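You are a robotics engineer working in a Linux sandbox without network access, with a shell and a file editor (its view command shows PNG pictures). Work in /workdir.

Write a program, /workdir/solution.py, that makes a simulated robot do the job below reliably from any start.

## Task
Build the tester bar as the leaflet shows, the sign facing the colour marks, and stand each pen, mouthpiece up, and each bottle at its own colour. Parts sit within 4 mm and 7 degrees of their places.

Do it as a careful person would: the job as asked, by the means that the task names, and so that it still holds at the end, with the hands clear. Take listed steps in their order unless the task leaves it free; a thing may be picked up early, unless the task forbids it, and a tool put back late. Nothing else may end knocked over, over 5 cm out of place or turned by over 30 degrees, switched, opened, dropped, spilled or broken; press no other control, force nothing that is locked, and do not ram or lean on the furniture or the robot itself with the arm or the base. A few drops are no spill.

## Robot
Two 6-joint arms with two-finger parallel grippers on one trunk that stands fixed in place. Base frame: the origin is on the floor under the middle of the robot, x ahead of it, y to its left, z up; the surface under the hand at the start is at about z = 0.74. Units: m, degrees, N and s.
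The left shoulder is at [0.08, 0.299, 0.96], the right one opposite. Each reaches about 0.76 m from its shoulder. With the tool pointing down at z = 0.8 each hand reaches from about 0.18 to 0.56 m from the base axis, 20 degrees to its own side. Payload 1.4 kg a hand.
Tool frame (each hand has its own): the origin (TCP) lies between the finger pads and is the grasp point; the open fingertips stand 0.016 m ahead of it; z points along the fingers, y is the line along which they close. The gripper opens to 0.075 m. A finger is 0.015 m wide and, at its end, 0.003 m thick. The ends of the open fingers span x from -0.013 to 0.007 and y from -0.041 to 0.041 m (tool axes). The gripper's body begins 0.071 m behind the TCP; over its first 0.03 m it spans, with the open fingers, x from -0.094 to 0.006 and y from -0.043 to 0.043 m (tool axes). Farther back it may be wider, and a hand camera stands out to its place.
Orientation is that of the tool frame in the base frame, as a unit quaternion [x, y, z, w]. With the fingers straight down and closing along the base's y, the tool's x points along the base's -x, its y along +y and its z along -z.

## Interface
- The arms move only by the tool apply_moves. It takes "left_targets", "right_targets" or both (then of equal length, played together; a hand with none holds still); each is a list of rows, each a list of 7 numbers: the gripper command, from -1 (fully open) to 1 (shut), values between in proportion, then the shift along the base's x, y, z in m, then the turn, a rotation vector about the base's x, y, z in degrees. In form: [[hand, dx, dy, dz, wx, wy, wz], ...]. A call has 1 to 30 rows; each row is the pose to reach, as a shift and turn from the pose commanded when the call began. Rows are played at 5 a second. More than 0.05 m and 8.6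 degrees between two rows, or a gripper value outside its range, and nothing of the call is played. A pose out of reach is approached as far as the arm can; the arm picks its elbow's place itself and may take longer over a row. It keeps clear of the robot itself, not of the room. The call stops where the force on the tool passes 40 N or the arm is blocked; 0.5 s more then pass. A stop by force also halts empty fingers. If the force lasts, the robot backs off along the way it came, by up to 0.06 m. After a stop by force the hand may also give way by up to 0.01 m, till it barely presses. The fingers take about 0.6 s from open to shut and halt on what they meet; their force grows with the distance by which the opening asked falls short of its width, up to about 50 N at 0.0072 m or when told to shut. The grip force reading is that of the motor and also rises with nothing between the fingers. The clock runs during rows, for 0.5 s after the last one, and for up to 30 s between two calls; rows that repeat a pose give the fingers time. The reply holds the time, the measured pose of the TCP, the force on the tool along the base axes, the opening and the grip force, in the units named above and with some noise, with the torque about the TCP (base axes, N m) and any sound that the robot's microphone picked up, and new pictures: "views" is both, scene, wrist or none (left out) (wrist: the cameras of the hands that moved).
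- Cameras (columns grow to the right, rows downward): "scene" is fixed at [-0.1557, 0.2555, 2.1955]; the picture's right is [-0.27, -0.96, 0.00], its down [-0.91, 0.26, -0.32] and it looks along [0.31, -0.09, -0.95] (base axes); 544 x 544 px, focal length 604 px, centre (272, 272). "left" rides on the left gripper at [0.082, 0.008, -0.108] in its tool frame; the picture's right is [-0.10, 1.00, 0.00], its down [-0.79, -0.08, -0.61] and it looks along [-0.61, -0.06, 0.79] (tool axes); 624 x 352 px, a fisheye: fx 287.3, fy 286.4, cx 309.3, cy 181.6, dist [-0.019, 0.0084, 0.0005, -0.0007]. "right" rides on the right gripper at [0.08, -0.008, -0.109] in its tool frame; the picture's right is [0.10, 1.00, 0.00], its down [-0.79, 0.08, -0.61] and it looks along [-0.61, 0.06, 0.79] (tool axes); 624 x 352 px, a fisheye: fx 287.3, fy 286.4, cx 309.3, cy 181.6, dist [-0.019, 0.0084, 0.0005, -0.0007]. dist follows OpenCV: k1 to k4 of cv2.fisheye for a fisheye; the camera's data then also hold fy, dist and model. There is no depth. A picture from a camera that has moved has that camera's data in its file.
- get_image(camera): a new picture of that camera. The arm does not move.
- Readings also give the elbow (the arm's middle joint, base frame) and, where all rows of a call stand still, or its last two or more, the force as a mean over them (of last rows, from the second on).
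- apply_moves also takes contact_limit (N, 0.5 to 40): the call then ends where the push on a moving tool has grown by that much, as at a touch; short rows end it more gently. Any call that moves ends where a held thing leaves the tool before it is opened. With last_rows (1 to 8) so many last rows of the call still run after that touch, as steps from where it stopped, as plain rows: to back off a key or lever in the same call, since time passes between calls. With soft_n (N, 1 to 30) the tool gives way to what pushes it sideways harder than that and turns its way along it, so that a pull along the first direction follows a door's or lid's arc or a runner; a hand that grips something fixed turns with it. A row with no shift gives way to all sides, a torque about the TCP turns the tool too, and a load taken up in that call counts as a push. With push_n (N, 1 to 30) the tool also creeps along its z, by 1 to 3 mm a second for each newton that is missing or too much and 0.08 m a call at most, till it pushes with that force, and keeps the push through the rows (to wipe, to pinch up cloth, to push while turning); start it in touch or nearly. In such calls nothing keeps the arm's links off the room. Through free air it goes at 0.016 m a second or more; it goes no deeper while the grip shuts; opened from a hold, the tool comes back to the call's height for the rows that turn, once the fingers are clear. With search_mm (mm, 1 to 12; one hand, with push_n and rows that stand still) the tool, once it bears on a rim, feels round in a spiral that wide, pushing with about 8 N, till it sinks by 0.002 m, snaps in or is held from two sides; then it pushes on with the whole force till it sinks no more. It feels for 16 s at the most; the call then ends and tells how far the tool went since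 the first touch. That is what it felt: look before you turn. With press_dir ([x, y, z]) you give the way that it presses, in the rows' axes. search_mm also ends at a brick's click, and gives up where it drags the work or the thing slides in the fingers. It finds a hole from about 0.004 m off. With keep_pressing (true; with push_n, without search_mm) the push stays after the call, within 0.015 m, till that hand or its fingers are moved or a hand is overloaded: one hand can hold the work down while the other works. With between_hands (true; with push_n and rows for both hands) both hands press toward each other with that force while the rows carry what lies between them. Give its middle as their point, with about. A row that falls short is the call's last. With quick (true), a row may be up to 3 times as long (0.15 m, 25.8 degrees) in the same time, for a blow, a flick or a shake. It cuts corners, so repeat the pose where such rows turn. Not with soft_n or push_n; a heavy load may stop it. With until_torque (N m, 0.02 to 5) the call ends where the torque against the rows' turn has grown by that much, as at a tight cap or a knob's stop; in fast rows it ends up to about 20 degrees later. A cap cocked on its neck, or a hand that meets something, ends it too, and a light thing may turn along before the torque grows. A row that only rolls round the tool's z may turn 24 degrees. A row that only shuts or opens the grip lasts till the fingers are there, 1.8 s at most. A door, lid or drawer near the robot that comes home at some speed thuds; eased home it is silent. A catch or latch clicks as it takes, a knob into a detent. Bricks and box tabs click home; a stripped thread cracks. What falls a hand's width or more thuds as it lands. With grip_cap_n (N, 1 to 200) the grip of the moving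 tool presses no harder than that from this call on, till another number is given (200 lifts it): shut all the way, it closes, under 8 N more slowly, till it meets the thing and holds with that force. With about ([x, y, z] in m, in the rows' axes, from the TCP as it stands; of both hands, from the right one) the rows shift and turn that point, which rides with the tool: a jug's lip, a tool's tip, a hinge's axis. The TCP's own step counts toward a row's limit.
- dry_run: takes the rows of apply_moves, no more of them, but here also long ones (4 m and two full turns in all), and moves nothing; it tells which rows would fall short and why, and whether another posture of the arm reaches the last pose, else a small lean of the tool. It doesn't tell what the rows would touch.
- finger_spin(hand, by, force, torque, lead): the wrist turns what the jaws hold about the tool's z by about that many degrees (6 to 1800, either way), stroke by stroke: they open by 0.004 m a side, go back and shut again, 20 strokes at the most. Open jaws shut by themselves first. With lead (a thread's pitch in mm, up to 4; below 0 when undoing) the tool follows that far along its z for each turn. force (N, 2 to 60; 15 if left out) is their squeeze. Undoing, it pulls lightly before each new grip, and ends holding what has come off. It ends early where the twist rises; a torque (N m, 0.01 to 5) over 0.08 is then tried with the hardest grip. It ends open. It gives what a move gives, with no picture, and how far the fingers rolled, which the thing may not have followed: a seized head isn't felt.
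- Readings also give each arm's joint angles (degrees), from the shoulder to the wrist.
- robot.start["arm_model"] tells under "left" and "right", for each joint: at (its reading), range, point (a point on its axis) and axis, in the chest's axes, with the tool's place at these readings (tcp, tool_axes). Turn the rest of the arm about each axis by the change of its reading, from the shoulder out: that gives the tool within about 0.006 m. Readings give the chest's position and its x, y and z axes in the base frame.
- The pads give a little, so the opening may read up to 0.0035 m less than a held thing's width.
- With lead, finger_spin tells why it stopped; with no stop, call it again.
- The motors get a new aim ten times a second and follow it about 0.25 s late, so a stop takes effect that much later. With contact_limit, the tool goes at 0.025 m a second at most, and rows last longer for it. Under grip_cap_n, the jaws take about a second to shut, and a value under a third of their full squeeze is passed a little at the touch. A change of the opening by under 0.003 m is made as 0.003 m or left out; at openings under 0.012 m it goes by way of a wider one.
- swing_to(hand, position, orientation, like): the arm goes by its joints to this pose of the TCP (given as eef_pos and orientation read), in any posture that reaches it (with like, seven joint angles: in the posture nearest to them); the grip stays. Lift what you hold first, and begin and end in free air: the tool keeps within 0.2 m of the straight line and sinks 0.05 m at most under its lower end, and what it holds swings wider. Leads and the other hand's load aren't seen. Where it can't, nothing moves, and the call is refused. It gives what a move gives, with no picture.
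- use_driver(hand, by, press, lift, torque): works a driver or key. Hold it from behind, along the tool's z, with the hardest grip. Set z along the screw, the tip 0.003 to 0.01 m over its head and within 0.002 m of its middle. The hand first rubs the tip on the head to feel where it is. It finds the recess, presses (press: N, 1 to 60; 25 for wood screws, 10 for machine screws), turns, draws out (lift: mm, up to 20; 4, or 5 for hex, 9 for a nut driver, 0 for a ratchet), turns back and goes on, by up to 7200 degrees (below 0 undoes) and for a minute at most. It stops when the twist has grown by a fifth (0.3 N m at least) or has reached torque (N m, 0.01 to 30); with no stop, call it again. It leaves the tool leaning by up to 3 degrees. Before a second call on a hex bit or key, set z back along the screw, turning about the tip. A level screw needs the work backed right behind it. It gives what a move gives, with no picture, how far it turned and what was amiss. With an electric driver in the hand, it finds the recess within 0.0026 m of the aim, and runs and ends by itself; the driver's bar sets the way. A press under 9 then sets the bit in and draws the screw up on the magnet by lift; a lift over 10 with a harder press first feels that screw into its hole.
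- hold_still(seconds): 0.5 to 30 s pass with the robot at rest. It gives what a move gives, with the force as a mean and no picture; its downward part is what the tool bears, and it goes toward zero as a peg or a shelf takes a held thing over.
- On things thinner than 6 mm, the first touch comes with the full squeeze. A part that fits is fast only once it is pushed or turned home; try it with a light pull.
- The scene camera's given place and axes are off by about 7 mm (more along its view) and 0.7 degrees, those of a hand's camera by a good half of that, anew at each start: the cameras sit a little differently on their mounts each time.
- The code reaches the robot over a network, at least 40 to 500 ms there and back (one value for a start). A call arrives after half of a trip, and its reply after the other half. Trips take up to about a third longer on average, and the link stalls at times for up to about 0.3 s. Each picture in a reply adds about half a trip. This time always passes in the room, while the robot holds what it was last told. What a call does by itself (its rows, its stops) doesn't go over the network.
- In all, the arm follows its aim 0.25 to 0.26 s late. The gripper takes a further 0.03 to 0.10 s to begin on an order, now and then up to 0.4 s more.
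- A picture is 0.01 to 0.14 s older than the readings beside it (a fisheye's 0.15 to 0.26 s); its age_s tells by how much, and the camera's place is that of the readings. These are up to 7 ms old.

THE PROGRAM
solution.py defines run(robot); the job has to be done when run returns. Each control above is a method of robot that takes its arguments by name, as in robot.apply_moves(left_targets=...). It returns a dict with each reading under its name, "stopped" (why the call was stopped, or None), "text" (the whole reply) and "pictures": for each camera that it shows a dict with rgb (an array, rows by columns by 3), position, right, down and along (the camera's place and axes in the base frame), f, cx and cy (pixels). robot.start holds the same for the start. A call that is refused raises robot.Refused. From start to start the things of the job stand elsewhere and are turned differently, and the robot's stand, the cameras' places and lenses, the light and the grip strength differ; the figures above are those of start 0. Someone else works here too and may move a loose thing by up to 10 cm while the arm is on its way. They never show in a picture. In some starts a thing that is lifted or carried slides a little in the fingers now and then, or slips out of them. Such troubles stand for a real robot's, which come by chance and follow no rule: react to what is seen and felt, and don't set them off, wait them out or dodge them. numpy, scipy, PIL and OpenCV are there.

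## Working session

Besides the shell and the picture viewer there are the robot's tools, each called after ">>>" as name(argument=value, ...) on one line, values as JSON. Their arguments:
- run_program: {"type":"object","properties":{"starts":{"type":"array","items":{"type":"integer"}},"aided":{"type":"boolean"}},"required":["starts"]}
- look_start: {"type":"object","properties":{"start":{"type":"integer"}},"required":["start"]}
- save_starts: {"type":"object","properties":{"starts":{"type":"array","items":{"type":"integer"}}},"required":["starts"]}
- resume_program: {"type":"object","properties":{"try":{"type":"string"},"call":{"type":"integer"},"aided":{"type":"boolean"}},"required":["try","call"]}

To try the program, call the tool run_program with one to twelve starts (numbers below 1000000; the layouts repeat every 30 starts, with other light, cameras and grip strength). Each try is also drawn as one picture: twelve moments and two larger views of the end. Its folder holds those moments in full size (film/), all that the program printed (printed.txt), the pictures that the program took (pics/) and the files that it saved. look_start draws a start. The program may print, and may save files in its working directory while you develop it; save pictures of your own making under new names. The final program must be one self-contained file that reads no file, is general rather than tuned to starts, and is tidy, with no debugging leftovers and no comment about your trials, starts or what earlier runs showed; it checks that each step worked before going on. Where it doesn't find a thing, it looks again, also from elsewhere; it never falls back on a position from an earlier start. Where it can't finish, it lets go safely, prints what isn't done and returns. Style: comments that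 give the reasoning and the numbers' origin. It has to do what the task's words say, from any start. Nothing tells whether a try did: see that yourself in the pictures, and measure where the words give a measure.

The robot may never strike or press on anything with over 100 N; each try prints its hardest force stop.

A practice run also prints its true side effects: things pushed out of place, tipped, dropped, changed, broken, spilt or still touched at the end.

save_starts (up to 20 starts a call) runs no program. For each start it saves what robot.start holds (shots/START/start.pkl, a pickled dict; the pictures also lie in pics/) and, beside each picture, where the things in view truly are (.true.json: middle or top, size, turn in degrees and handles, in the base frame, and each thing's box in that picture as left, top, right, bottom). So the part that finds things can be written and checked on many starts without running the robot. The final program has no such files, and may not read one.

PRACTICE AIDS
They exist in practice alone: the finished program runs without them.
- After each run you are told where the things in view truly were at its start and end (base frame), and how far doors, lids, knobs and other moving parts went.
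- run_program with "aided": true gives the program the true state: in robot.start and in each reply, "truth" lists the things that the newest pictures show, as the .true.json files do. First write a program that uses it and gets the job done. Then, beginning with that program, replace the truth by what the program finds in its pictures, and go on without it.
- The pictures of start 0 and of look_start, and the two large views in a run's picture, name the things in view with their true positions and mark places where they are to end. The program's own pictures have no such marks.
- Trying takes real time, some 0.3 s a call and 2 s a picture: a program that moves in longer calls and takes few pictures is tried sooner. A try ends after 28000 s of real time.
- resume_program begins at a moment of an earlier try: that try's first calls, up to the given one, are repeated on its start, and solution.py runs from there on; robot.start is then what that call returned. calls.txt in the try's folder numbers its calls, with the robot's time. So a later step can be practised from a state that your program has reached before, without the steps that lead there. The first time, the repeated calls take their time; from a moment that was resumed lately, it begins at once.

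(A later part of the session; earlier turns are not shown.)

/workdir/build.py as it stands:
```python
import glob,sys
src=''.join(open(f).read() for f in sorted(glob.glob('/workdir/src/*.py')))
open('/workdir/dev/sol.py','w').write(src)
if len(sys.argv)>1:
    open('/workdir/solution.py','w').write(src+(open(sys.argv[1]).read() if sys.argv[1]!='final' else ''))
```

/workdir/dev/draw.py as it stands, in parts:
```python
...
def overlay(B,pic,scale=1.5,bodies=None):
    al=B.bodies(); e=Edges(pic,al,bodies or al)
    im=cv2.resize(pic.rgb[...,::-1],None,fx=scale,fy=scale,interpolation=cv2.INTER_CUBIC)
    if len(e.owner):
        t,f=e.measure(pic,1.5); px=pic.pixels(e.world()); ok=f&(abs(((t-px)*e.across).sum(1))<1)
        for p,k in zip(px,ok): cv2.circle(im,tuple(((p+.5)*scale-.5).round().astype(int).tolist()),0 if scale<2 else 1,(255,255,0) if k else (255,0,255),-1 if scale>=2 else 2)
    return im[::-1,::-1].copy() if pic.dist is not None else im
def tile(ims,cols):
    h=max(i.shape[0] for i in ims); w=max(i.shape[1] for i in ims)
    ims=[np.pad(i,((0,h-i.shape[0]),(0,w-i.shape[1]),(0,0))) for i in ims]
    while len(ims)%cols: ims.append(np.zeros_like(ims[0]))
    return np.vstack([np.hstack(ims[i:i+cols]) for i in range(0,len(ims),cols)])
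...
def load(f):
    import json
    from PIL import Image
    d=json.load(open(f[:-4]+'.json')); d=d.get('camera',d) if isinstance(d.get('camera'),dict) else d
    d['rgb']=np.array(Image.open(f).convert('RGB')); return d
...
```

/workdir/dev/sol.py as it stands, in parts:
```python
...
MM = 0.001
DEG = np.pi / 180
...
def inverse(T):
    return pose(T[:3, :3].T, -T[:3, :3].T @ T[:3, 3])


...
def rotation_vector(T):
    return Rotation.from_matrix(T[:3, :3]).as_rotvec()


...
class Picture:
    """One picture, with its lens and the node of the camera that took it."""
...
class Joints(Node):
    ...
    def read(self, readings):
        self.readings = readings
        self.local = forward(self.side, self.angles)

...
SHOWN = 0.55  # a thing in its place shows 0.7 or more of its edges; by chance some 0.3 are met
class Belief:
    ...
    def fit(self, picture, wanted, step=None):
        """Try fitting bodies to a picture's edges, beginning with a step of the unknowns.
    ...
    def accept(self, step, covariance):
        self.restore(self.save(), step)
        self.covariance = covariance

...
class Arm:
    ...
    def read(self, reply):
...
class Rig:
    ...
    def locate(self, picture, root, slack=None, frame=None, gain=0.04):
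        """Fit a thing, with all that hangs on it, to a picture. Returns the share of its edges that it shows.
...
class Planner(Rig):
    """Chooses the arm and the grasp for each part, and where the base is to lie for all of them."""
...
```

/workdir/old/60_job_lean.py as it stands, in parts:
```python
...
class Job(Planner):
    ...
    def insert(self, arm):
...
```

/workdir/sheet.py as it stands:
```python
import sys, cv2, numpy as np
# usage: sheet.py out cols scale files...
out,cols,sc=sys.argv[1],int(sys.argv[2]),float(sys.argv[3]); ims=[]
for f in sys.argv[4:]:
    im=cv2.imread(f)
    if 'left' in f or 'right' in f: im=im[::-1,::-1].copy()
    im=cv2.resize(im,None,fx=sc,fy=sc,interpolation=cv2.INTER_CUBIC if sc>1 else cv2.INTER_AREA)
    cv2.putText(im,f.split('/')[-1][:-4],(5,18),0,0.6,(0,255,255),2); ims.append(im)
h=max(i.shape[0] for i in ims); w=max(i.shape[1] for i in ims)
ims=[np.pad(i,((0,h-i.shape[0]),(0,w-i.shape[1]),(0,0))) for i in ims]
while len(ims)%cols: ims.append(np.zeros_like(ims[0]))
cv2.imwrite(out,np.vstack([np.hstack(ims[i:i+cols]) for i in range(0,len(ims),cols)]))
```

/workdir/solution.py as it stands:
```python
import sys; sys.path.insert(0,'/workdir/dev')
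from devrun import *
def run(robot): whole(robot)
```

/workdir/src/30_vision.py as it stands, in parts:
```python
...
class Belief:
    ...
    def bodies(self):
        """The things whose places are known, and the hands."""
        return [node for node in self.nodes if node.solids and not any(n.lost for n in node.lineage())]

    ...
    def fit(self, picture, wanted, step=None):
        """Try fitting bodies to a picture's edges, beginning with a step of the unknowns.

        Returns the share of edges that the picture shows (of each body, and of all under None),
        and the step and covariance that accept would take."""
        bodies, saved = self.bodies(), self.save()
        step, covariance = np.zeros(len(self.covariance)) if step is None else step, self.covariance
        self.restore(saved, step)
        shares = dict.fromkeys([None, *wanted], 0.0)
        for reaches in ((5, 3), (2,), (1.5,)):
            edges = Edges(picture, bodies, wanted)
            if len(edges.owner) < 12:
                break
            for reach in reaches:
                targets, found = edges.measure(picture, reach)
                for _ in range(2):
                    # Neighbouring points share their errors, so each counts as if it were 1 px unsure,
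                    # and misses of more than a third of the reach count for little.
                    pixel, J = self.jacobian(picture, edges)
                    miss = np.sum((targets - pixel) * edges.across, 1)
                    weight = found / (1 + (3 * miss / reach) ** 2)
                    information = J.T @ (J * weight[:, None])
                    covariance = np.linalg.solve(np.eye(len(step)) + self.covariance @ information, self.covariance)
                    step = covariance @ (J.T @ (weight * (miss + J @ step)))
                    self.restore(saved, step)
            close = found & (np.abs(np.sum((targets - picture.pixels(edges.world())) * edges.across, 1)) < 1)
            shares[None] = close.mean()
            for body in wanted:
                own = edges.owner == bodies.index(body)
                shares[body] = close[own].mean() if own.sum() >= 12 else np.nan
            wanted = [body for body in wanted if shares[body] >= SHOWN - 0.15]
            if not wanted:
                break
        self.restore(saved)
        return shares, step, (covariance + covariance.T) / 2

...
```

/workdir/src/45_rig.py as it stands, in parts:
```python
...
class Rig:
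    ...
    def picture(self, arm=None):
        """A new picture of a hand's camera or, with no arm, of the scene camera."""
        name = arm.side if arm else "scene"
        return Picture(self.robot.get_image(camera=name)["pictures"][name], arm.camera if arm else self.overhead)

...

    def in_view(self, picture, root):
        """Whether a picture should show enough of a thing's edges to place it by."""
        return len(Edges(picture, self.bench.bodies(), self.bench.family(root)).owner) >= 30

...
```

```bash
cd /workdir; sed -i "s/l=re.sub(r'(\\\\d\\\\.\\\\d{3})/if 'jump?' in l and len(sys.argv)<5:\n        out+=re.sub(r' +jump\\\\?.*','',l.rstrip()); continue\n    l=re.sub(r'(\\\\d\\\\.\\\\d{3})/" lg.py; cat lg.py; python3 lg.py 018.19 135 200 | cut -c1-130
```

```text
import sys,re
run,a,b=sys.argv[1],int(sys.argv[2]),int(sys.argv[3])
if '_' not in run: run=run.replace('.','_start')
n=0; out=''
for l in open(f'/workdir/runs/{run}/out.txt'):
    m=re.match(r' \[pic (\d+) (\w)',l) or re.match(r'== CK (\d+) ()',l)
    if m: n=int(m[1])
    if not a<=n<=b or re.match(r'(left|right)_|time_s',l): continue
    if m and m[2]: out+=f'#{m[1]}{m[2]} '; continue
    if 'jump?' in l and len(sys.argv)<5:
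        out+=re.sub(r' +jump\?.*','',l.rstrip()); continue
    l=re.sub(r'(\d\.\d{3})\d+',r'\1',l); l=re.sub(r'array|[(),\']|observe \w+ |True ','',l); l=re.sub(r' +',' ',l).replace('[ ','[').replace(' ]',']').replace('. ',' ').replace('.]',']')
    out+=l[:230].rstrip()+'\n'
print(out)
#140l obs base 0.82 0.81 [0.1 -0.4 16.1] [-0.7 -0.2] -0.2 T [-38 1 18] 1
 creep 12 [[0.7 0.6 -1.0] [0.2 0.6 -1.3]]
 press 12 [[0.6 1.3 -1.7] [-0.2 1.4 -3.1]]
#150r #151l obs base 0.83 0.47 0.82 [-0.9 -0.9 15.3] [-0.4 -0.2] 0.1 T [-39 0 17] 1
 creep 12 [[-0.4 0.5 -1.4] [-0.6 0.6 -2.5]]
 press 12 [[-0.8 1.6 -2.0] [-0.7 1.5 -3.5]]
#157r #158l obs base 0.80 0.39 0.80 [-2.7 0.8 15.3] [0.6 0.3] 0.0 T [-42 2 19] 2
#161l obs base 0.83 0.80 [-1.3 -0.3 16.5] [0.3 0.3] 0.2 T [-40 0 20] 1
 creep 12 [[-0.4 0.9 -1.3] [-0.3 0.9 -4.0]]
 press 12 [[-0.8 1.2 -1.9] [-0.0 1.0 -4.1]]
#168r #169l obs base 0.84 0.43 0.82 [-0.6 -2.4 15.4] [-0.2 -0.1] 0.1 T [-39 -2 18] 1
#174l obs base 0.83 0.83 [0.7 -1.3 16.4] [-0.6 -0.5] -0.2 T [-37 0 19] 1
 creep 12 [[-1.2 2.0 -0.8] [-1.1 2.0 -3.1]]
 press 12 [[-1.6 2.1 -1.7] [-1.8 2.2 -4.5]]
#181r #182l obs base 0.81 0.35 0.81 [1.1 0.8 15.2] [-0.4 -0.2] -0.1 T [-38 2 18] 1
#189l obs base 0.82 0.81 [0.7 -0.3 15.8] [-0.6 -0.1] -0.1 T [-37 1 18] 1
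#191l obs base 0.82 0.81 [-0.1 -0.2 15.8] [-0.6 -0.2] -0.0 T [-38 1 18] 1
 creep 12 [[1.5 0.3 -0.9] [1.4 0.3 -0.8]]
 press 12 [[1.2 1.0 -1.9] [0.8 1.1 -3.0]]
#198r #199l obs base 0.86 0.41 0.83 [-2.6 -0.2 16.5] [0.3 0.2] 0.0 T [-41 1 20] 2
```

```bash
cd /workdir; python3 lg.py 018.19 0 135 x | grep -v -E 'creep|press|push' | cut -c1-150 | awk 'NR<14 || /shelf/ || NR>62'
```

```text
#3s leaflet 0.63; base 0.9; panel block 0.83; shelf rest 0.48; sign block 0.69; pen block 0.85; blue 0.49; red 0.75; yellow 0.78; green 0.25; brown 0.
unseen [shelf rest sign block]
#7r unseen [shelf rest sign block]
#9l unseen []
== CK 9 next side panel cpu 34
#12s green 0.24; [pic 14 right t=74]
green 0.47; [pic 16 right t=82]
== CK 16 next side panel cpu 42
#18r #20r [green 207 red 161 blue 715 brown 223 yellow 228]
[green 241 red 245 yellow 239 blue 324 brown 252]
== CK 20 next side panel cpu 42
slide 16 [0.385 0.193] -102 1
#22r approach 0.89 0.000 0.017
== CK 104 next shelf cpu 69
plan shelf 0.151 left 0 1 0
#115r #116l obs base 0.74 jump? shelf 0.39 0.36 [0 0 -8 0 -10 0]
 0.39 jump? shelf 0.79 0.8 [0 0 0 0 0 0]
#120r #121l obs base 0.80 jump? shelf 0.54 0.45 [0 0 -8 0 -12 0]
#132r #133l obs base 0.81 jump? shelf 0.47 0.35 [-4 0 -10 0 -11 -1]
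```

```bash
cd /workdir; python3 lg.py 018.23 0 66 | cut -c1-170; python3 sheet.py v/a.png 2 0.6 runs/018_start17/o027.jpg runs/018_start17/o058.jpg runs/018_start23/o0{20,22}.jpg 2>&1 | tail -1; ls runs/018_start23/o0[0-4]*
```

```text
#3s leaflet 0.65; base 0.92; panel block 0.89; shelf rest 0.76; sign block 0.79; pen block 0.86; blue 0.75; red 0.79; yellow 0.75; green 0.69; brown 0.86; [pic 5 right t=
unseen [blue bottle]
#7r unseen []
== CK 7 next side panel cpu 34
#9r [green 349 red 152 blue 201 brown 208 yellow 212]
[blue 227 red 236 yellow 220 green 240 brown 232]
== CK 9 next side panel cpu 35
slide 7 [0.373 0.171] -34 0
#14l approach 0.92 0.007 0.761
#16l approach 0.92 0.007 0.876
base width 0.0 0.075
the fingers missed the bases holes
== CK 27 next side panel cpu 43
slide 7 [0.367 0.175] -33 0
#30l approach False 0.04 0.0 0.0
#32l #34l #36l #38l the base is not where it was
== CK 39 next side panel cpu 57
#43s base 0.43; [pic 45 right t=168]
base 0.46; [pic 47 right t=178]
#49r #51r #53r base 0.21; [pic 55 left t=209]
base 0.43; [pic 57 left t=221]
base 0.35; [pic 59 right t=233]
base 0.48; [pic 61 right t=243]
#63r #65r 

runs/018_start23/o003.jpg
runs/018_start23/o005.jpg
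runs/018_start23/o007.jpg
runs/018_start23/o009.jpg
runs/018_start23/o014.jpg
runs/018_start23/o016.jpg
runs/018_start23/o030.jpg
runs/018_start23/o032.jpg
runs/018_start23/o034.jpg
runs/018_start23/o036.jpg
runs/018_start23/o038.jpg
runs/018_start23/o043.jpg
runs/018_start23/o045.jpg
runs/018_start23/o047.jpg
runs/018_start23/o049.jpg
```

```bash
cd /workdir; python3 sheet.py v/a.png 3 0.55 runs/018_start23/o0{14,16,30,32}.jpg runs/018_start17/o027.jpg runs/018_start17/o058.jpg runs/018_start19/o1{07,09,15}.jpg 2>&1 | tail -1; ls runs/018_start19/o1[01]*; grep -A12 'CK 104' runs/018_start19/out.txt | cut -c1-150; sed -n 14,30p runs/018_start23/calls.txt
```

```text
runs/018_start19/o100.jpg
runs/018_start19/o1005.jpg
runs/018_start19/o1006.jpg
runs/018_start19/o101.jpg
runs/018_start19/o1014.jpg
runs/018_start19/o1015.jpg
runs/018_start19/o1017.jpg
runs/018_start19/o1026.jpg
runs/018_start19/o1027.jpg
runs/018_start19/o1031.jpg
runs/018_start19/o1032.jpg
runs/018_start19/o1038.jpg
runs/018_start19/o1039.jpg
runs/018_start19/o104.jpg
runs/018_start19/o1045.jpg
runs/018_start19/o1046.jpg
runs/018_start19/o1055.jpg
runs/018_start19/o1056.jpg
runs/018_start19/o106.jpg
runs/018_start19/o1062.jpg
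runs/018_start19/o1063.jpg
runs/018_start19/o1065.jpg
runs/018_start19/o1072.jpg
runs/018_start19/o1073.jpg
runs/018_start19/o108.jpg
runs/018_start19/o1083.jpg
runs/018_start19/o1084.jpg
runs/018_start19/o1090.jpg
runs/018_start19/o1091.jpg
runs/018_start19/o1100.jpg
runs/018_start19/o1101.jpg
runs/018_start19/o1107.jpg
runs/018_start19/o1115.jpg
runs/018_start19/o1116.jpg
runs/018_start19/o1118.jpg
runs/018_start19/o1124.jpg
runs/018_start19/o1125.jpg
runs/018_start19/o1134.jpg
runs/018_start19/o1135.jpg
runs/018_start19/o1137.jpg
runs/018_start19/o1146.jpg
runs/018_start19/o1147.jpg
runs/018_start19/o1149.jpg
runs/018_start19/o115.jpg
runs/018_start19/o1150.jpg
runs/018_start19/o1157.jpg
runs/018_start19/o1158.jpg
runs/018_start19/o116.jpg
runs/018_start19/o1164.jpg
runs/018_start19/o1165.jpg
runs/018_start19/o1171.jpg
runs/018_start19/o1172.jpg
runs/018_start19/o1179.jpg
runs/018_start19/o1180.jpg
runs/018_start19/o1182.jpg
runs/018_start19/o1191.jpg
runs/018_start19/o1192.jpg
runs/018_start19/o1194.jpg
== CK 104 next shelf cpu 69
plan shelf 0.15108289630869365 left (0, 1, 0)
 [pic 106 left t=266]
approach True 0.77 (0.0028145963027919694, 0.37850609227194937)
 [pic 108 left t=269]
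approach True 0.79 (0.003220530749833685, 0.689767598783213)
width 0.0414
 [pic 115 right t=290]
 [pic 116 left t=290]
obs base 0.74   jump? shelf 0.39 0.36 [  0   0  -8   0 -10   0]
 0.39   jump? shelf 0.79 0.8 [0 0 0 0 0 0]
 0.79 (array([ 1.8, -3.2, 36.3]), array([-1. ,  0.5]), 1.0, ('T', [-38, -3, 37], 1))
 [pic 120 right t=297]
14 76.5 s get_image
15 78.9 s apply_moves
16 79.2 s get_image
17 80.8 s apply_moves
18 82.1 s apply_moves
19 83.3 s apply_moves
20 84.5 s apply_moves
21 85.7 s apply_moves
22 86.8 s apply_moves
23 88.2 s apply_moves
24 89.3 s apply_moves
25 97.6 s apply_moves
26 101.2 s apply_moves
27 102.4 s hold_still
28 111.4 s apply_moves
29 113.1 s apply_moves
30 113.3 s get_image
```

```bash
cd /workdir; python3 sheet.py v/a.png 3 0.55 runs/018_start23/o0{14,16,30,32}.jpg runs/018_start17/o027.jpg runs/018_start17/o058.jpg runs/018_start19/o1{06,08,15}.jpg 2>&1 | tail -1
```

```text
(no output)
```

View /workdir/v/a.png

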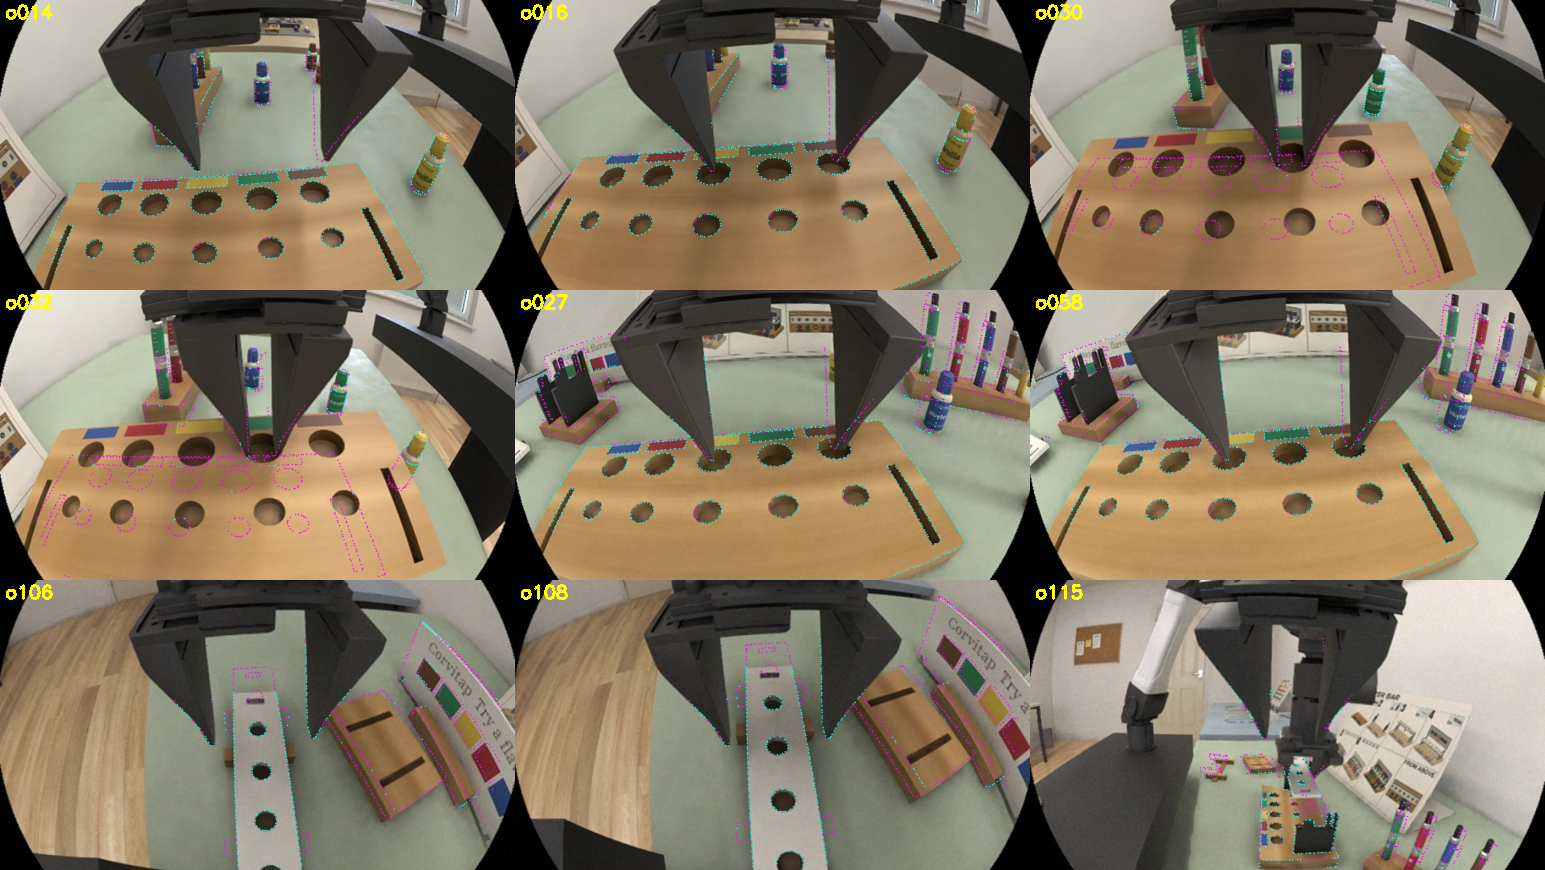

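```bash
cd /workdir; cat > dev/tfing.py <<'E'
import sys; sys.path.insert(0,'/workdir/dev')
from draw import *
import pickle,sol
sol.DEBUG=lambda *a,**k:0
ims=[]
for s in map(int,sys.argv[1:]):
    class R: start=pickle.load(open(f'shots/{s}/start.pkl','rb'))
    P=Planner(R); out=str(s)
    for arm in P.arms:
        m=arm.camera.local; p=Picture(R.start['pictures'][arm.side],arm.camera)
        P.calibrate(arm,p) if hasattr(P,'calibrate') else P.locate(p,arm.palm)
        d=inverse(m)@arm.camera.local
        out+=' | %s %s %s w%.4f'%([round(float(P.shares[f]),2) for f in arm.fingers.values()],(d[:3,3]/MM).round(1),(rotation_vector(d)/DEG).round(1),arm.width)
        if s in(17,23) and arm.side=='left': ims.append(overlay(P.bench,p,3)[:620,450:1500])
    print(out)
if ims: cv2.imwrite('v/a.png',tile(ims,2))
E
OMP_NUM_THREADS=1 python3 dev/tfing.py $(seq 0 29)
```

```text
0 | [0.95, 0.68] [1.4 4.2 0.2] [-0.3  0.1 -0. ] w0.0750 | [0.39, 0.87] [ 4.  -1.8 -1.9] [-0.1  0.1  0.4] w0.0750
1 | [0.81, 0.06] [1.6 0.8 0.3] [-0.2  0.1  0.1] w0.0749 | [0.17, 0.95] [-0.4  0.9 -0.3] [-0.1 -0.   0.5] w0.0749
2 | [0.92, 0.88] [-0.7 -1.8  7.1] [0.1 0.1 0.2] w0.0750 | [0.84, 0.91] [ 0.8 -0.2 -3.4] [-0.1  0.   0.2] w0.0750
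3 | [0.94, 0.68] [-0.2 -0.2 -9.7] [-0.1  0.  -0.3] w0.0750 | [0.04, 0.91] [ 3.7  0.4 -1.5] [-0.3 -0.  -0.4] w0.0750
4 | [0.88, 0.78] [ 1.1 -5.6  1.7] [ 0.1  0.2 -0. ] w0.0749 | [0.12, 0.89] [0.3 0.2 0.3] [-0.2 -0.1 -0.1] w0.0749
5 | [0.18, 0.71] [ 3.1 -2.6  0.1] [-0.1  0.  -0.1] w0.0750 | [0.82, 0.91] [ 0.6 -0.8  5.2] [-0.1 -0.  -0.1] w0.0750
6 | [0.88, 0.37] [-0.6 -1.7  0. ] [-0.2  0.1 -0. ] w0.0750 | [0.17, 0.93] [ 2.7  2.4 -1. ] [-0.2  0.1  0.2] w0.0750
7 | [0.84, 0.86] [-2.2 -1.6 -0.4] [-0.  -0.1 -0.1] w0.0750 | [0.68, 0.96] [-3.1  0.1  0.2] [-0.2 -0.2 -0.2] w0.0750
8 | [0.86, 0.8] [ 1.  -2.2  7.3] [-0.2  0.2  0.2] w0.0749 | [0.86, 0.92] [ 4.7 -1.7  5.3] [ 0.   0.2 -0.2] w0.0749
9 | [0.04, 0.88] [-1.3 -2.3 -0.7] [ 0.  -0.1  0.2] w0.0750 | [0.69, 0.91] [ 1.3 -4.9  2.3] [ 0.1 -0.2 -0.4] w0.0750
10 | [0.95, 0.88] [-1.3  0.3  0.3] [ 0.1 -0.  -0.2] w0.0749 | [0.74, 0.95] [-0.2 -0.4  3.4] [-0.1  0.1  0.2] w0.0749
11 | [0.89, 0.83] [ 1.1 -0.7 -0.6] [-0.3  0.1 -0. ] w0.0749 | [0.21, 0.83] [-0.2  2.1 -0.3] [-0.1 -0.   0.1] w0.0749
12 | [0.78, 0.84] [-4.3 -3.2 11.5] [-0.3 -0.3 -0.4] w0.0750 | [0.75, 0.93] [-0.6  0.4  5.6] [-0.2 -0.1 -0.4] w0.0750
13 | [0.91, 0.02] [-0.7  3.  -1. ] [-0.3  0.  -0. ] w0.0751 | [0.59, 0.91] [-0.   0.2 -4.5] [-0.3 -0.1  0.1] w0.0751
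14 | [0.87, 0.12] [-2.   1.3 -1.3] [-0.2 -0.  -0.2] w0.0750 | [0.73, 0.92] [-1.  -1.1  7.3] [0.  0.  0.1] w0.0750
15 | [0.91, 0.78] [0.1 1.  3.2] [-0.1  0.   0.2] w0.0750 | [0.04, 0.91] [-2.1  0.4  2.2] [-0.1 -0.1  0.1] w0.0750
16 | [0.92, 0.77] [-0.3  0.   5.1] [-0.1  0.   0.1] w0.0749 | [0.06, 0.91] [-0.5 -4.2 -1.5] [ 0.1 -0.   0.3] w0.0749
17 | [0.11, 0.76] [-1.1 -2.4 -1.8] [0.2 0.  0.5] w0.0750 | [0.79, 0.91] [-1.1 -1.2 -1.4] [-0.1  0.   0. ] w0.0750
18 | [0.86, 0.85] [-2.  -2.1  3. ] [-0.2 -0.1 -0.1] w0.0751 | [0.78, 0.93] [ 1.9 -2.2  8.7] [-0.1  0.2  0.4] w0.0751
19 | [0.87, 0.75] [ 1.9 -4.9 -4.3] [-0.   0.2 -0.2] w0.0749 | [0.47, 0.95] [ 1.6 -4.9  1.5] [0.1 0.1 0. ] w0.0749
20 | [0.9, 0.84] [-3.8 -4.7  5.4] [0.  0.1 0.3] w0.0749 | [0.77, 0.93] [-1.2 -0.4  4.3] [-0.  -0.1 -0.1] w0.0749
21 | [0.95, 0.75] [ 1.1 -1.7 -0.7] [-0.1  0.1 -0.1] w0.0750 | [0.81, 0.97] [ 0.  -2.8  2.5] [ 0.   0.1 -0.1] w0.0750
22 | [0.68, 0.84] [-2.5 -3.   0.6] [ 0.1 -0.   0.1] w0.0749 | [0.74, 0.93] [ 0.  -1.7  3. ] [-0.1 -0.  -0. ] w0.0749
23 | [0.02, 0.58] [ 0.3 -2.1 -0.5] [-0.1 -0.1 -0.3] w0.0750 | [0.71, 0.93] [-0.8 -0.2 -2.4] [-0.3 -0.   0.4] w0.0750
24 | [0.88, 0.32] [ 1.7 -2.8  0.3] [-0.1  0.2 -0.1] w0.0750 | [0.62, 0.96] [ 0.6 -1.7 -0.5] [-0.2  0.  -0. ] w0.0750
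25 | [0.91, 0.06] [ 1.3 -1.1 -0.3] [-0.1  0.1 -0.4] w0.0750 | [0.19, 0.87] [ 0.4 -3.3 -0.7] [-0.1 -0.1  0.1] w0.0750
26 | [0.95, 0.69] [-0.1 -2.1  3.9] [ 0.1 -0.   0.1] w0.0750 | [0.88, 0.91] [ 6.3 -2.4  1.1] [-0.1  0.2 -0.6] w0.0750
27 | [0.91, 0.74] [-0.1 -2.4  4.3] [-0.   0.1  0. ] w0.0750 | [0.74, 0.96] [ 1.1  0.8 -3.4] [-0.3 -0.1  0.1] w0.0750
28 | [0.91, 0.79] [ 1.4 -1.2 -1.1] [-0.2  0.2 -0. ] w0.0750 | [0.72, 0.95] [-0.2  0.6  1.2] [-0.3 -0.1  0.1] w0.0750
29 | [0.91, 0.8] [ 1.1 -2.2  1.7] [-0.2  0.2 -0.1] w0.0750 | [0.25, 0.93] [-1.1  1.4 -1.2] [-0.3 -0.1 -0.1] w0.0750
```

```bash
cd /workdir; python3 - <<'E'
def sub(f,a,b,n=1):
    s=open(f).read(); assert s.count(a)>=1,(f,a); open(f,'w').write(s.replace(a,b,n))
sub('src/45_rig.py','''    def in_view(self, picture, root):''','''    def calibrate(self, arm, picture):
        """Tell how a camera sits from the fingers in its picture. Returns whether both fingers were made out.

        A fit can lock on to one finger alone, so it is begun from all over the camera's range of error."""
        bench, fits = self.bench, []
        for offset in itertools.product((-4, 0, 4), (-4, 0, 4), (-10, -5, 0, 5, 10)):
            step = np.zeros(len(bench.covariance))
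            step[arm.camera.slots[:3]] = np.array(offset) * MM
            fits.append(bench.fit(picture, list(arm.fingers.values()), step))
        self.shares, *best = max(fits, key=lambda fit: fit[0][None])
        found = all(self.shares[finger] >= SHOWN for finger in arm.fingers.values())
        if found:
            bench.accept(*best)
        return found

    def in_view(self, picture, root):''')
E
python3 build.py; cat >> dev/tfing.py <<'E'
E
sed -i "s/^ims=\[\]/ims=[]; D=[]/; s/^        out+=' | /        D.append([*d[:3,3]\/MM,*[P.shares[f] for f in arm.fingers.values()]])\n        out+=' | /; s/^    print(out)/    if min(D[-1][3:]+D[-2][3:])<.6: print(out)/" dev/tfing.py; echo "D=np.array(D); print(D[::2].mean(0).round(2),D[1::2].mean(0).round(2),D.std(0).round(2))" >> dev/tfing.py; time OMP_NUM_THREADS=1 python3 dev/tfing.py $(seq 0 29)
```

```text
0 | [0.98, 0.05] [0. 0. 0.] [0. 0. 0.] w0.0750 | [0.26, 0.91] [0. 0. 0.] [0. 0. 0.] w0.0750
1 | [0.19, 0.86] [0. 0. 0.] [0. 0. 0.] w0.0749 | [0.23, 0.96] [0. 0. 0.] [0. 0. 0.] w0.0749
2 | [0.91, 0.13] [0. 0. 0.] [0. 0. 0.] w0.0750 | [0.03, 0.95] [0. 0. 0.] [0. 0. 0.] w0.0750
3 | [0.93, 0.1] [0. 0. 0.] [0. 0. 0.] w0.0750 | [0.24, 0.93] [0. 0. 0.] [0. 0. 0.] w0.0750
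4 | [0.88, 0.03] [0. 0. 0.] [0. 0. 0.] w0.0749 | [0.04, 0.93] [0. 0. 0.] [0. 0. 0.] w0.0749
5 | [0.93, 0.81] [ 3.7 -3.6  4.8] [-0.2  0.3  0.1] w0.0750 | [0.08, 0.93] [0. 0. 0.] [0. 0. 0.] w0.0750
6 | [0.88, 0.37] [0. 0. 0.] [0. 0. 0.] w0.0750 | [0.38, 0.95] [0. 0. 0.] [0. 0. 0.] w0.0750
7 | [0.91, 0.89] [-2.4 -1.9 -0.2] [-0.1 -0.   0.1] w0.0750 | [0.17, 0.98] [0. 0. 0.] [0. 0. 0.] w0.0750
9 | [0.93, 0.05] [0. 0. 0.] [0. 0. 0.] w0.0750 | [0.05, 0.87] [0. 0. 0.] [0. 0. 0.] w0.0750
10 | [0.95, 0.05] [0. 0. 0.] [0. 0. 0.] w0.0749 | [0.22, 0.93] [0. 0. 0.] [0. 0. 0.] w0.0749
11 | [0.93, 0.04] [0. 0. 0.] [0. 0. 0.] w0.0749 | [0.07, 0.91] [0. 0. 0.] [0. 0. 0.] w0.0749
12 | [0.81, 0.84] [-4.3 -3.2 11.4] [-0.3 -0.3 -0.4] w0.0750 | [0.0, 0.89] [0. 0. 0.] [0. 0. 0.] w0.0750
13 | [0.91, 0.02] [0. 0. 0.] [0. 0. 0.] w0.0751 | [0.05, 0.96] [0. 0. 0.] [0. 0. 0.] w0.0751
14 | [0.89, 0.09] [0. 0. 0.] [0. 0. 0.] w0.0750 | [0.35, 0.9] [0. 0. 0.] [0. 0. 0.] w0.0750
15 | [0.93, 0.02] [0. 0. 0.] [0. 0. 0.] w0.0750 | [0.15, 0.96] [0. 0. 0.] [0. 0. 0.] w0.0750
16 | [0.93, 0.12] [0. 0. 0.] [0. 0. 0.] w0.0749 | [0.03, 0.95] [0. 0. 0.] [0. 0. 0.] w0.0749
17 | [0.89, 0.17] [0. 0. 0.] [0. 0. 0.] w0.0750 | [0.08, 0.97] [0. 0. 0.] [0. 0. 0.] w0.0750
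18 | [0.88, 0.87] [-2.  -2.1  3. ] [-0.2 -0.1 -0. ] w0.0751 | [0.0, 0.91] [0. 0. 0.] [0. 0. 0.] w0.0751
19 | [0.91, 0.12] [0. 0. 0.] [0. 0. 0.] w0.0749 | [0.14, 0.95] [0. 0. 0.] [0. 0. 0.] w0.0749
20 | [0.9, 0.86] [-3.8 -4.7  5.4] [0.  0.1 0.3] w0.0749 | [0.39, 0.93] [0. 0. 0.] [0. 0. 0.] w0.0749
21 | [0.96, 0.26] [0. 0. 0.] [0. 0. 0.] w0.0750 | [0.02, 0.97] [0. 0. 0.] [0. 0. 0.] w0.0750
22 | [0.03, 0.87] [0. 0. 0.] [0. 0. 0.] w0.0749 | [0.05, 0.93] [0. 0. 0.] [0. 0. 0.] w0.0749
23 | [0.93, 0.14] [0. 0. 0.] [0. 0. 0.] w0.0750 | [0.02, 0.95] [0. 0. 0.] [0. 0. 0.] w0.0750
24 | [0.93, 0.05] [0. 0. 0.] [0. 0. 0.] w0.0750 | [0.05, 0.97] [0. 0. 0.] [0. 0. 0.] w0.0750
25 | [0.91, 0.03] [0. 0. 0.] [0. 0. 0.] w0.0750 | [0.11, 0.91] [0. 0. 0.] [0. 0. 0.] w0.0750
26 | [0.95, 0.08] [0. 0. 0.] [0. 0. 0.] w0.0750 | [0.89, 0.14] [0. 0. 0.] [0. 0. 0.] w0.0750
27 | [0.95, 0.05] [0. 0. 0.] [0. 0. 0.] w0.0750 | [0.13, 0.98] [0. 0. 0.] [0. 0. 0.] w0.0750
28 | [0.93, 0.2] [0. 0. 0.] [0. 0. 0.] w0.0750 | [0.09, 0.95] [0. 0. 0.] [0. 0. 0.] w0.0750
29 | [0.95, 0.0] [0. 0. 0.] [0. 0. 0.] w0.0750 | [0.17, 0.94] [0. 0. 0.] [0. 0. 0.] w0.0750
[-0.26 -0.59  1.06  0.86  0.3 ] [ 0.15 -0.06  0.18  0.18  0.91] [1.14 0.96 2.04 0.4  0.4 ]
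real	1m11.682s
user	1m11.388s
sys	0m0.261s
```

View /workdir/v/a.png

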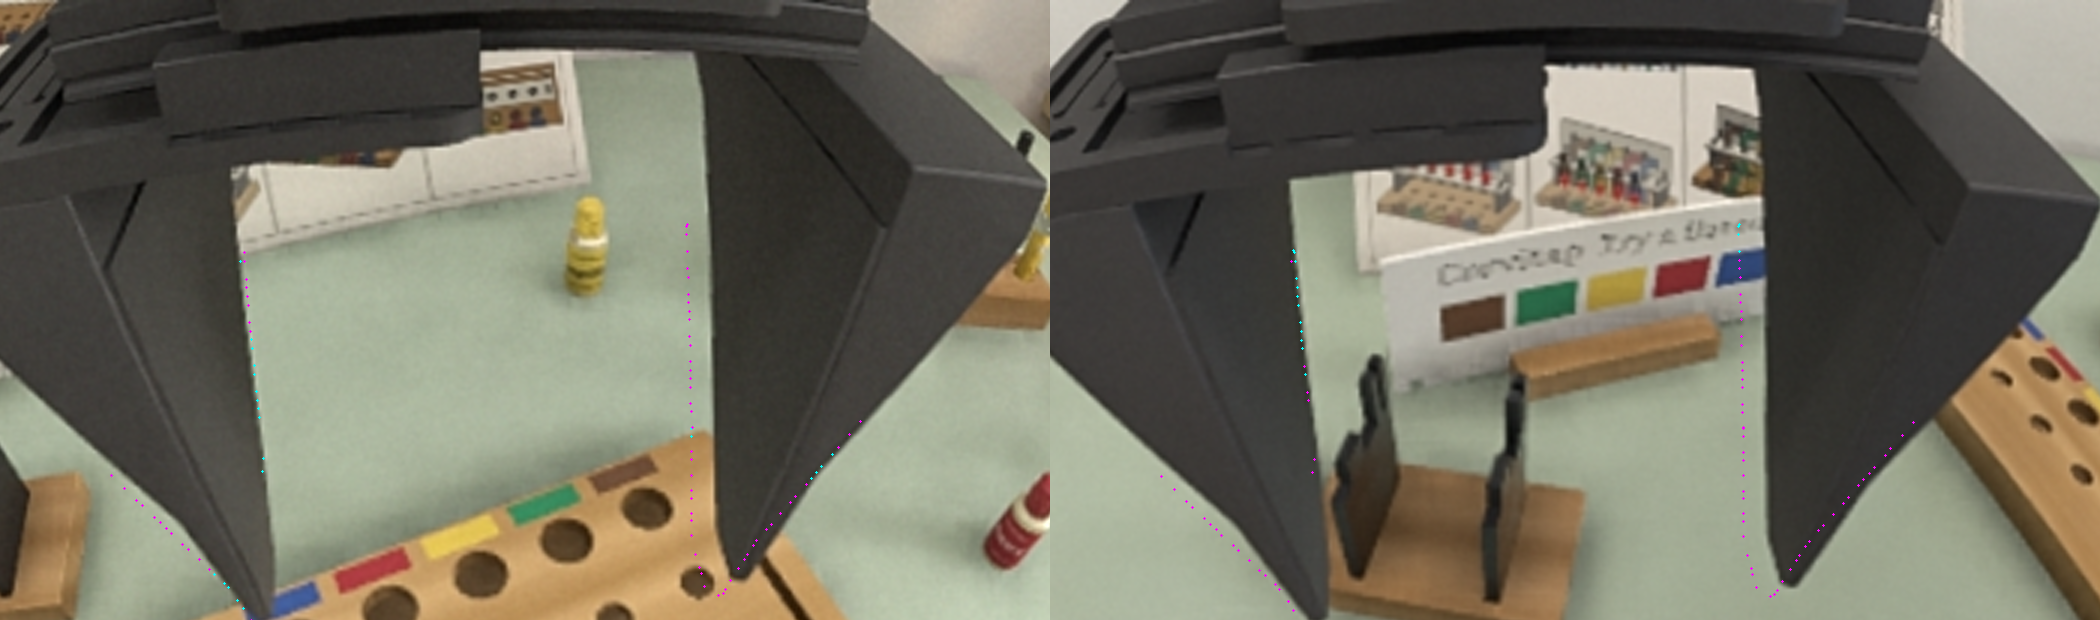

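```bash
cd /workdir; python3 - <<'E'
def sub(f,a,b,n=1):
    s=open(f).read(); assert s.count(a)>=1,(f,a); open(f,'w').write(s.replace(a,b,n))
f='src/30_vision.py'
sub(f,"        shares = dict.fromkeys([None, *wanted], 0.0)\n","        shares, marks = dict.fromkeys([None, *wanted], 0.0), {}\n")
sub(f,'''            shares[None] = close.mean()
            for body in wanted:
                own = edges.owner == bodies.index(body)
                shares[body] = close[own].mean() if own.sum() >= 12 else np.nan
            wanted = [body for body in wanted if shares[body] >= SHOWN - 0.15]
''','''            for body in wanted:
                marks[body] = close[edges.owner == bodies.index(body)]
                shares[body] = marks[body].mean() if len(marks[body]) >= 12 else np.nan
            shares[None] = np.concatenate(list(marks.values())).mean()
            wanted = [body for body in wanted if shares[body] >= SHOWN - 0.15]  # misfits are not to pull any more
''')
E
python3 build.py; time OMP_NUM_THREADS=1 python3 dev/tfing.py $(seq 0 29)
```

```text
0 | [0.96, 0.72] [1.2 4.2 0.4] [-0.3  0.1 -0.1] w0.0750 | [0.14, 0.89] [0. 0. 0.] [0. 0. 0.] w0.0750
3 | [0.94, 0.73] [-0.2 -0.2 -9.7] [-0.2  0.  -0.3] w0.0750 | [0.52, 0.93] [0. 0. 0.] [0. 0. 0.] w0.0750
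6 | [0.86, 0.85] [-1.8 -2.3  6.5] [-0.1 -0.   0.1] w0.0750 | [0.39, 0.94] [0. 0. 0.] [0. 0. 0.] w0.0750
15 | [0.9, 0.83] [-0.1  1.2  3.1] [-0.   0.1  0.2] w0.0750 | [0.59, 0.95] [-0.6 -0.3  8.5] [-0.1 -0.1  0.2] w0.0750
19 | [0.87, 0.75] [ 2.  -4.8 -4.2] [-0.   0.1 -0.2] w0.0749 | [0.53, 0.96] [0. 0. 0.] [0. 0. 0.] w0.0749
25 | [0.91, 0.79] [ 2.  -1.  -2.8] [-0.1  0.1 -0.3] w0.0750 | [0.55, 0.93] [ 1.8 -3.6  5.8] [ 0.1 -0.   0. ] w0.0750
[-0.24 -1.63  2.72  0.9   0.81] [ 0.37 -0.88  2.13  0.72  0.94] [1.83 1.87 4.24 0.15 0.08]
real	1m8.014s
user	1m7.752s
sys	0m0.227s
```

```bash
cd /workdir; cat > dev/ffit.py <<'E'
import sys; sys.path.insert(0,'/workdir/dev')
from draw import *
import pickle,sol
sol.DEBUG=lambda *a,**k:0
D=[]
for s in range(30):
    class R: start=pickle.load(open(f'shots/{s}/start.pkl','rb'))
    P=Planner(R)
    for arm in P.arms:
        m=arm.camera.local; p=Picture(R.start['pictures'][arm.side],arm.camera)
        ok=P.calibrate(arm,p); D.append((s,arm.side,ok,m,arm.camera.local,arm.width))
pickle.dump(D,open('dev/ffit.pkl','wb'))
E
OMP_NUM_THREADS=1 python3 dev/ffit.py; cat > dev/ffit2.py <<'E'
import sys; sys.path.insert(0,'/workdir/dev')
from draw import *
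import pickle,sol
D=pickle.load(open('dev/ffit.pkl','rb')); ims=[]
for s,side,ok,m,l,w in [D[k] for k in (2*7,2*7+1,2*15+1,2*25+1)]:
    class R: start=pickle.load(open(f'shots/{s}/start.pkl','rb'))
    P=Planner(R); arm=P.arms[side=='right']; arm.camera.local=l
    p=Picture(R.start['pictures'][side],arm.camera); p.rgb=(255*(p.rgb/255)**.6).astype('u1')
    im=overlay(P.bench,p,4); ims.append(np.hstack([im[230:900,660:1060],im[230:900,1440:1840]]))
cv2.imwrite('v/a.png',tile(ims,2))
E
python3 dev/ffit2.py
```

```text
(no output)
```

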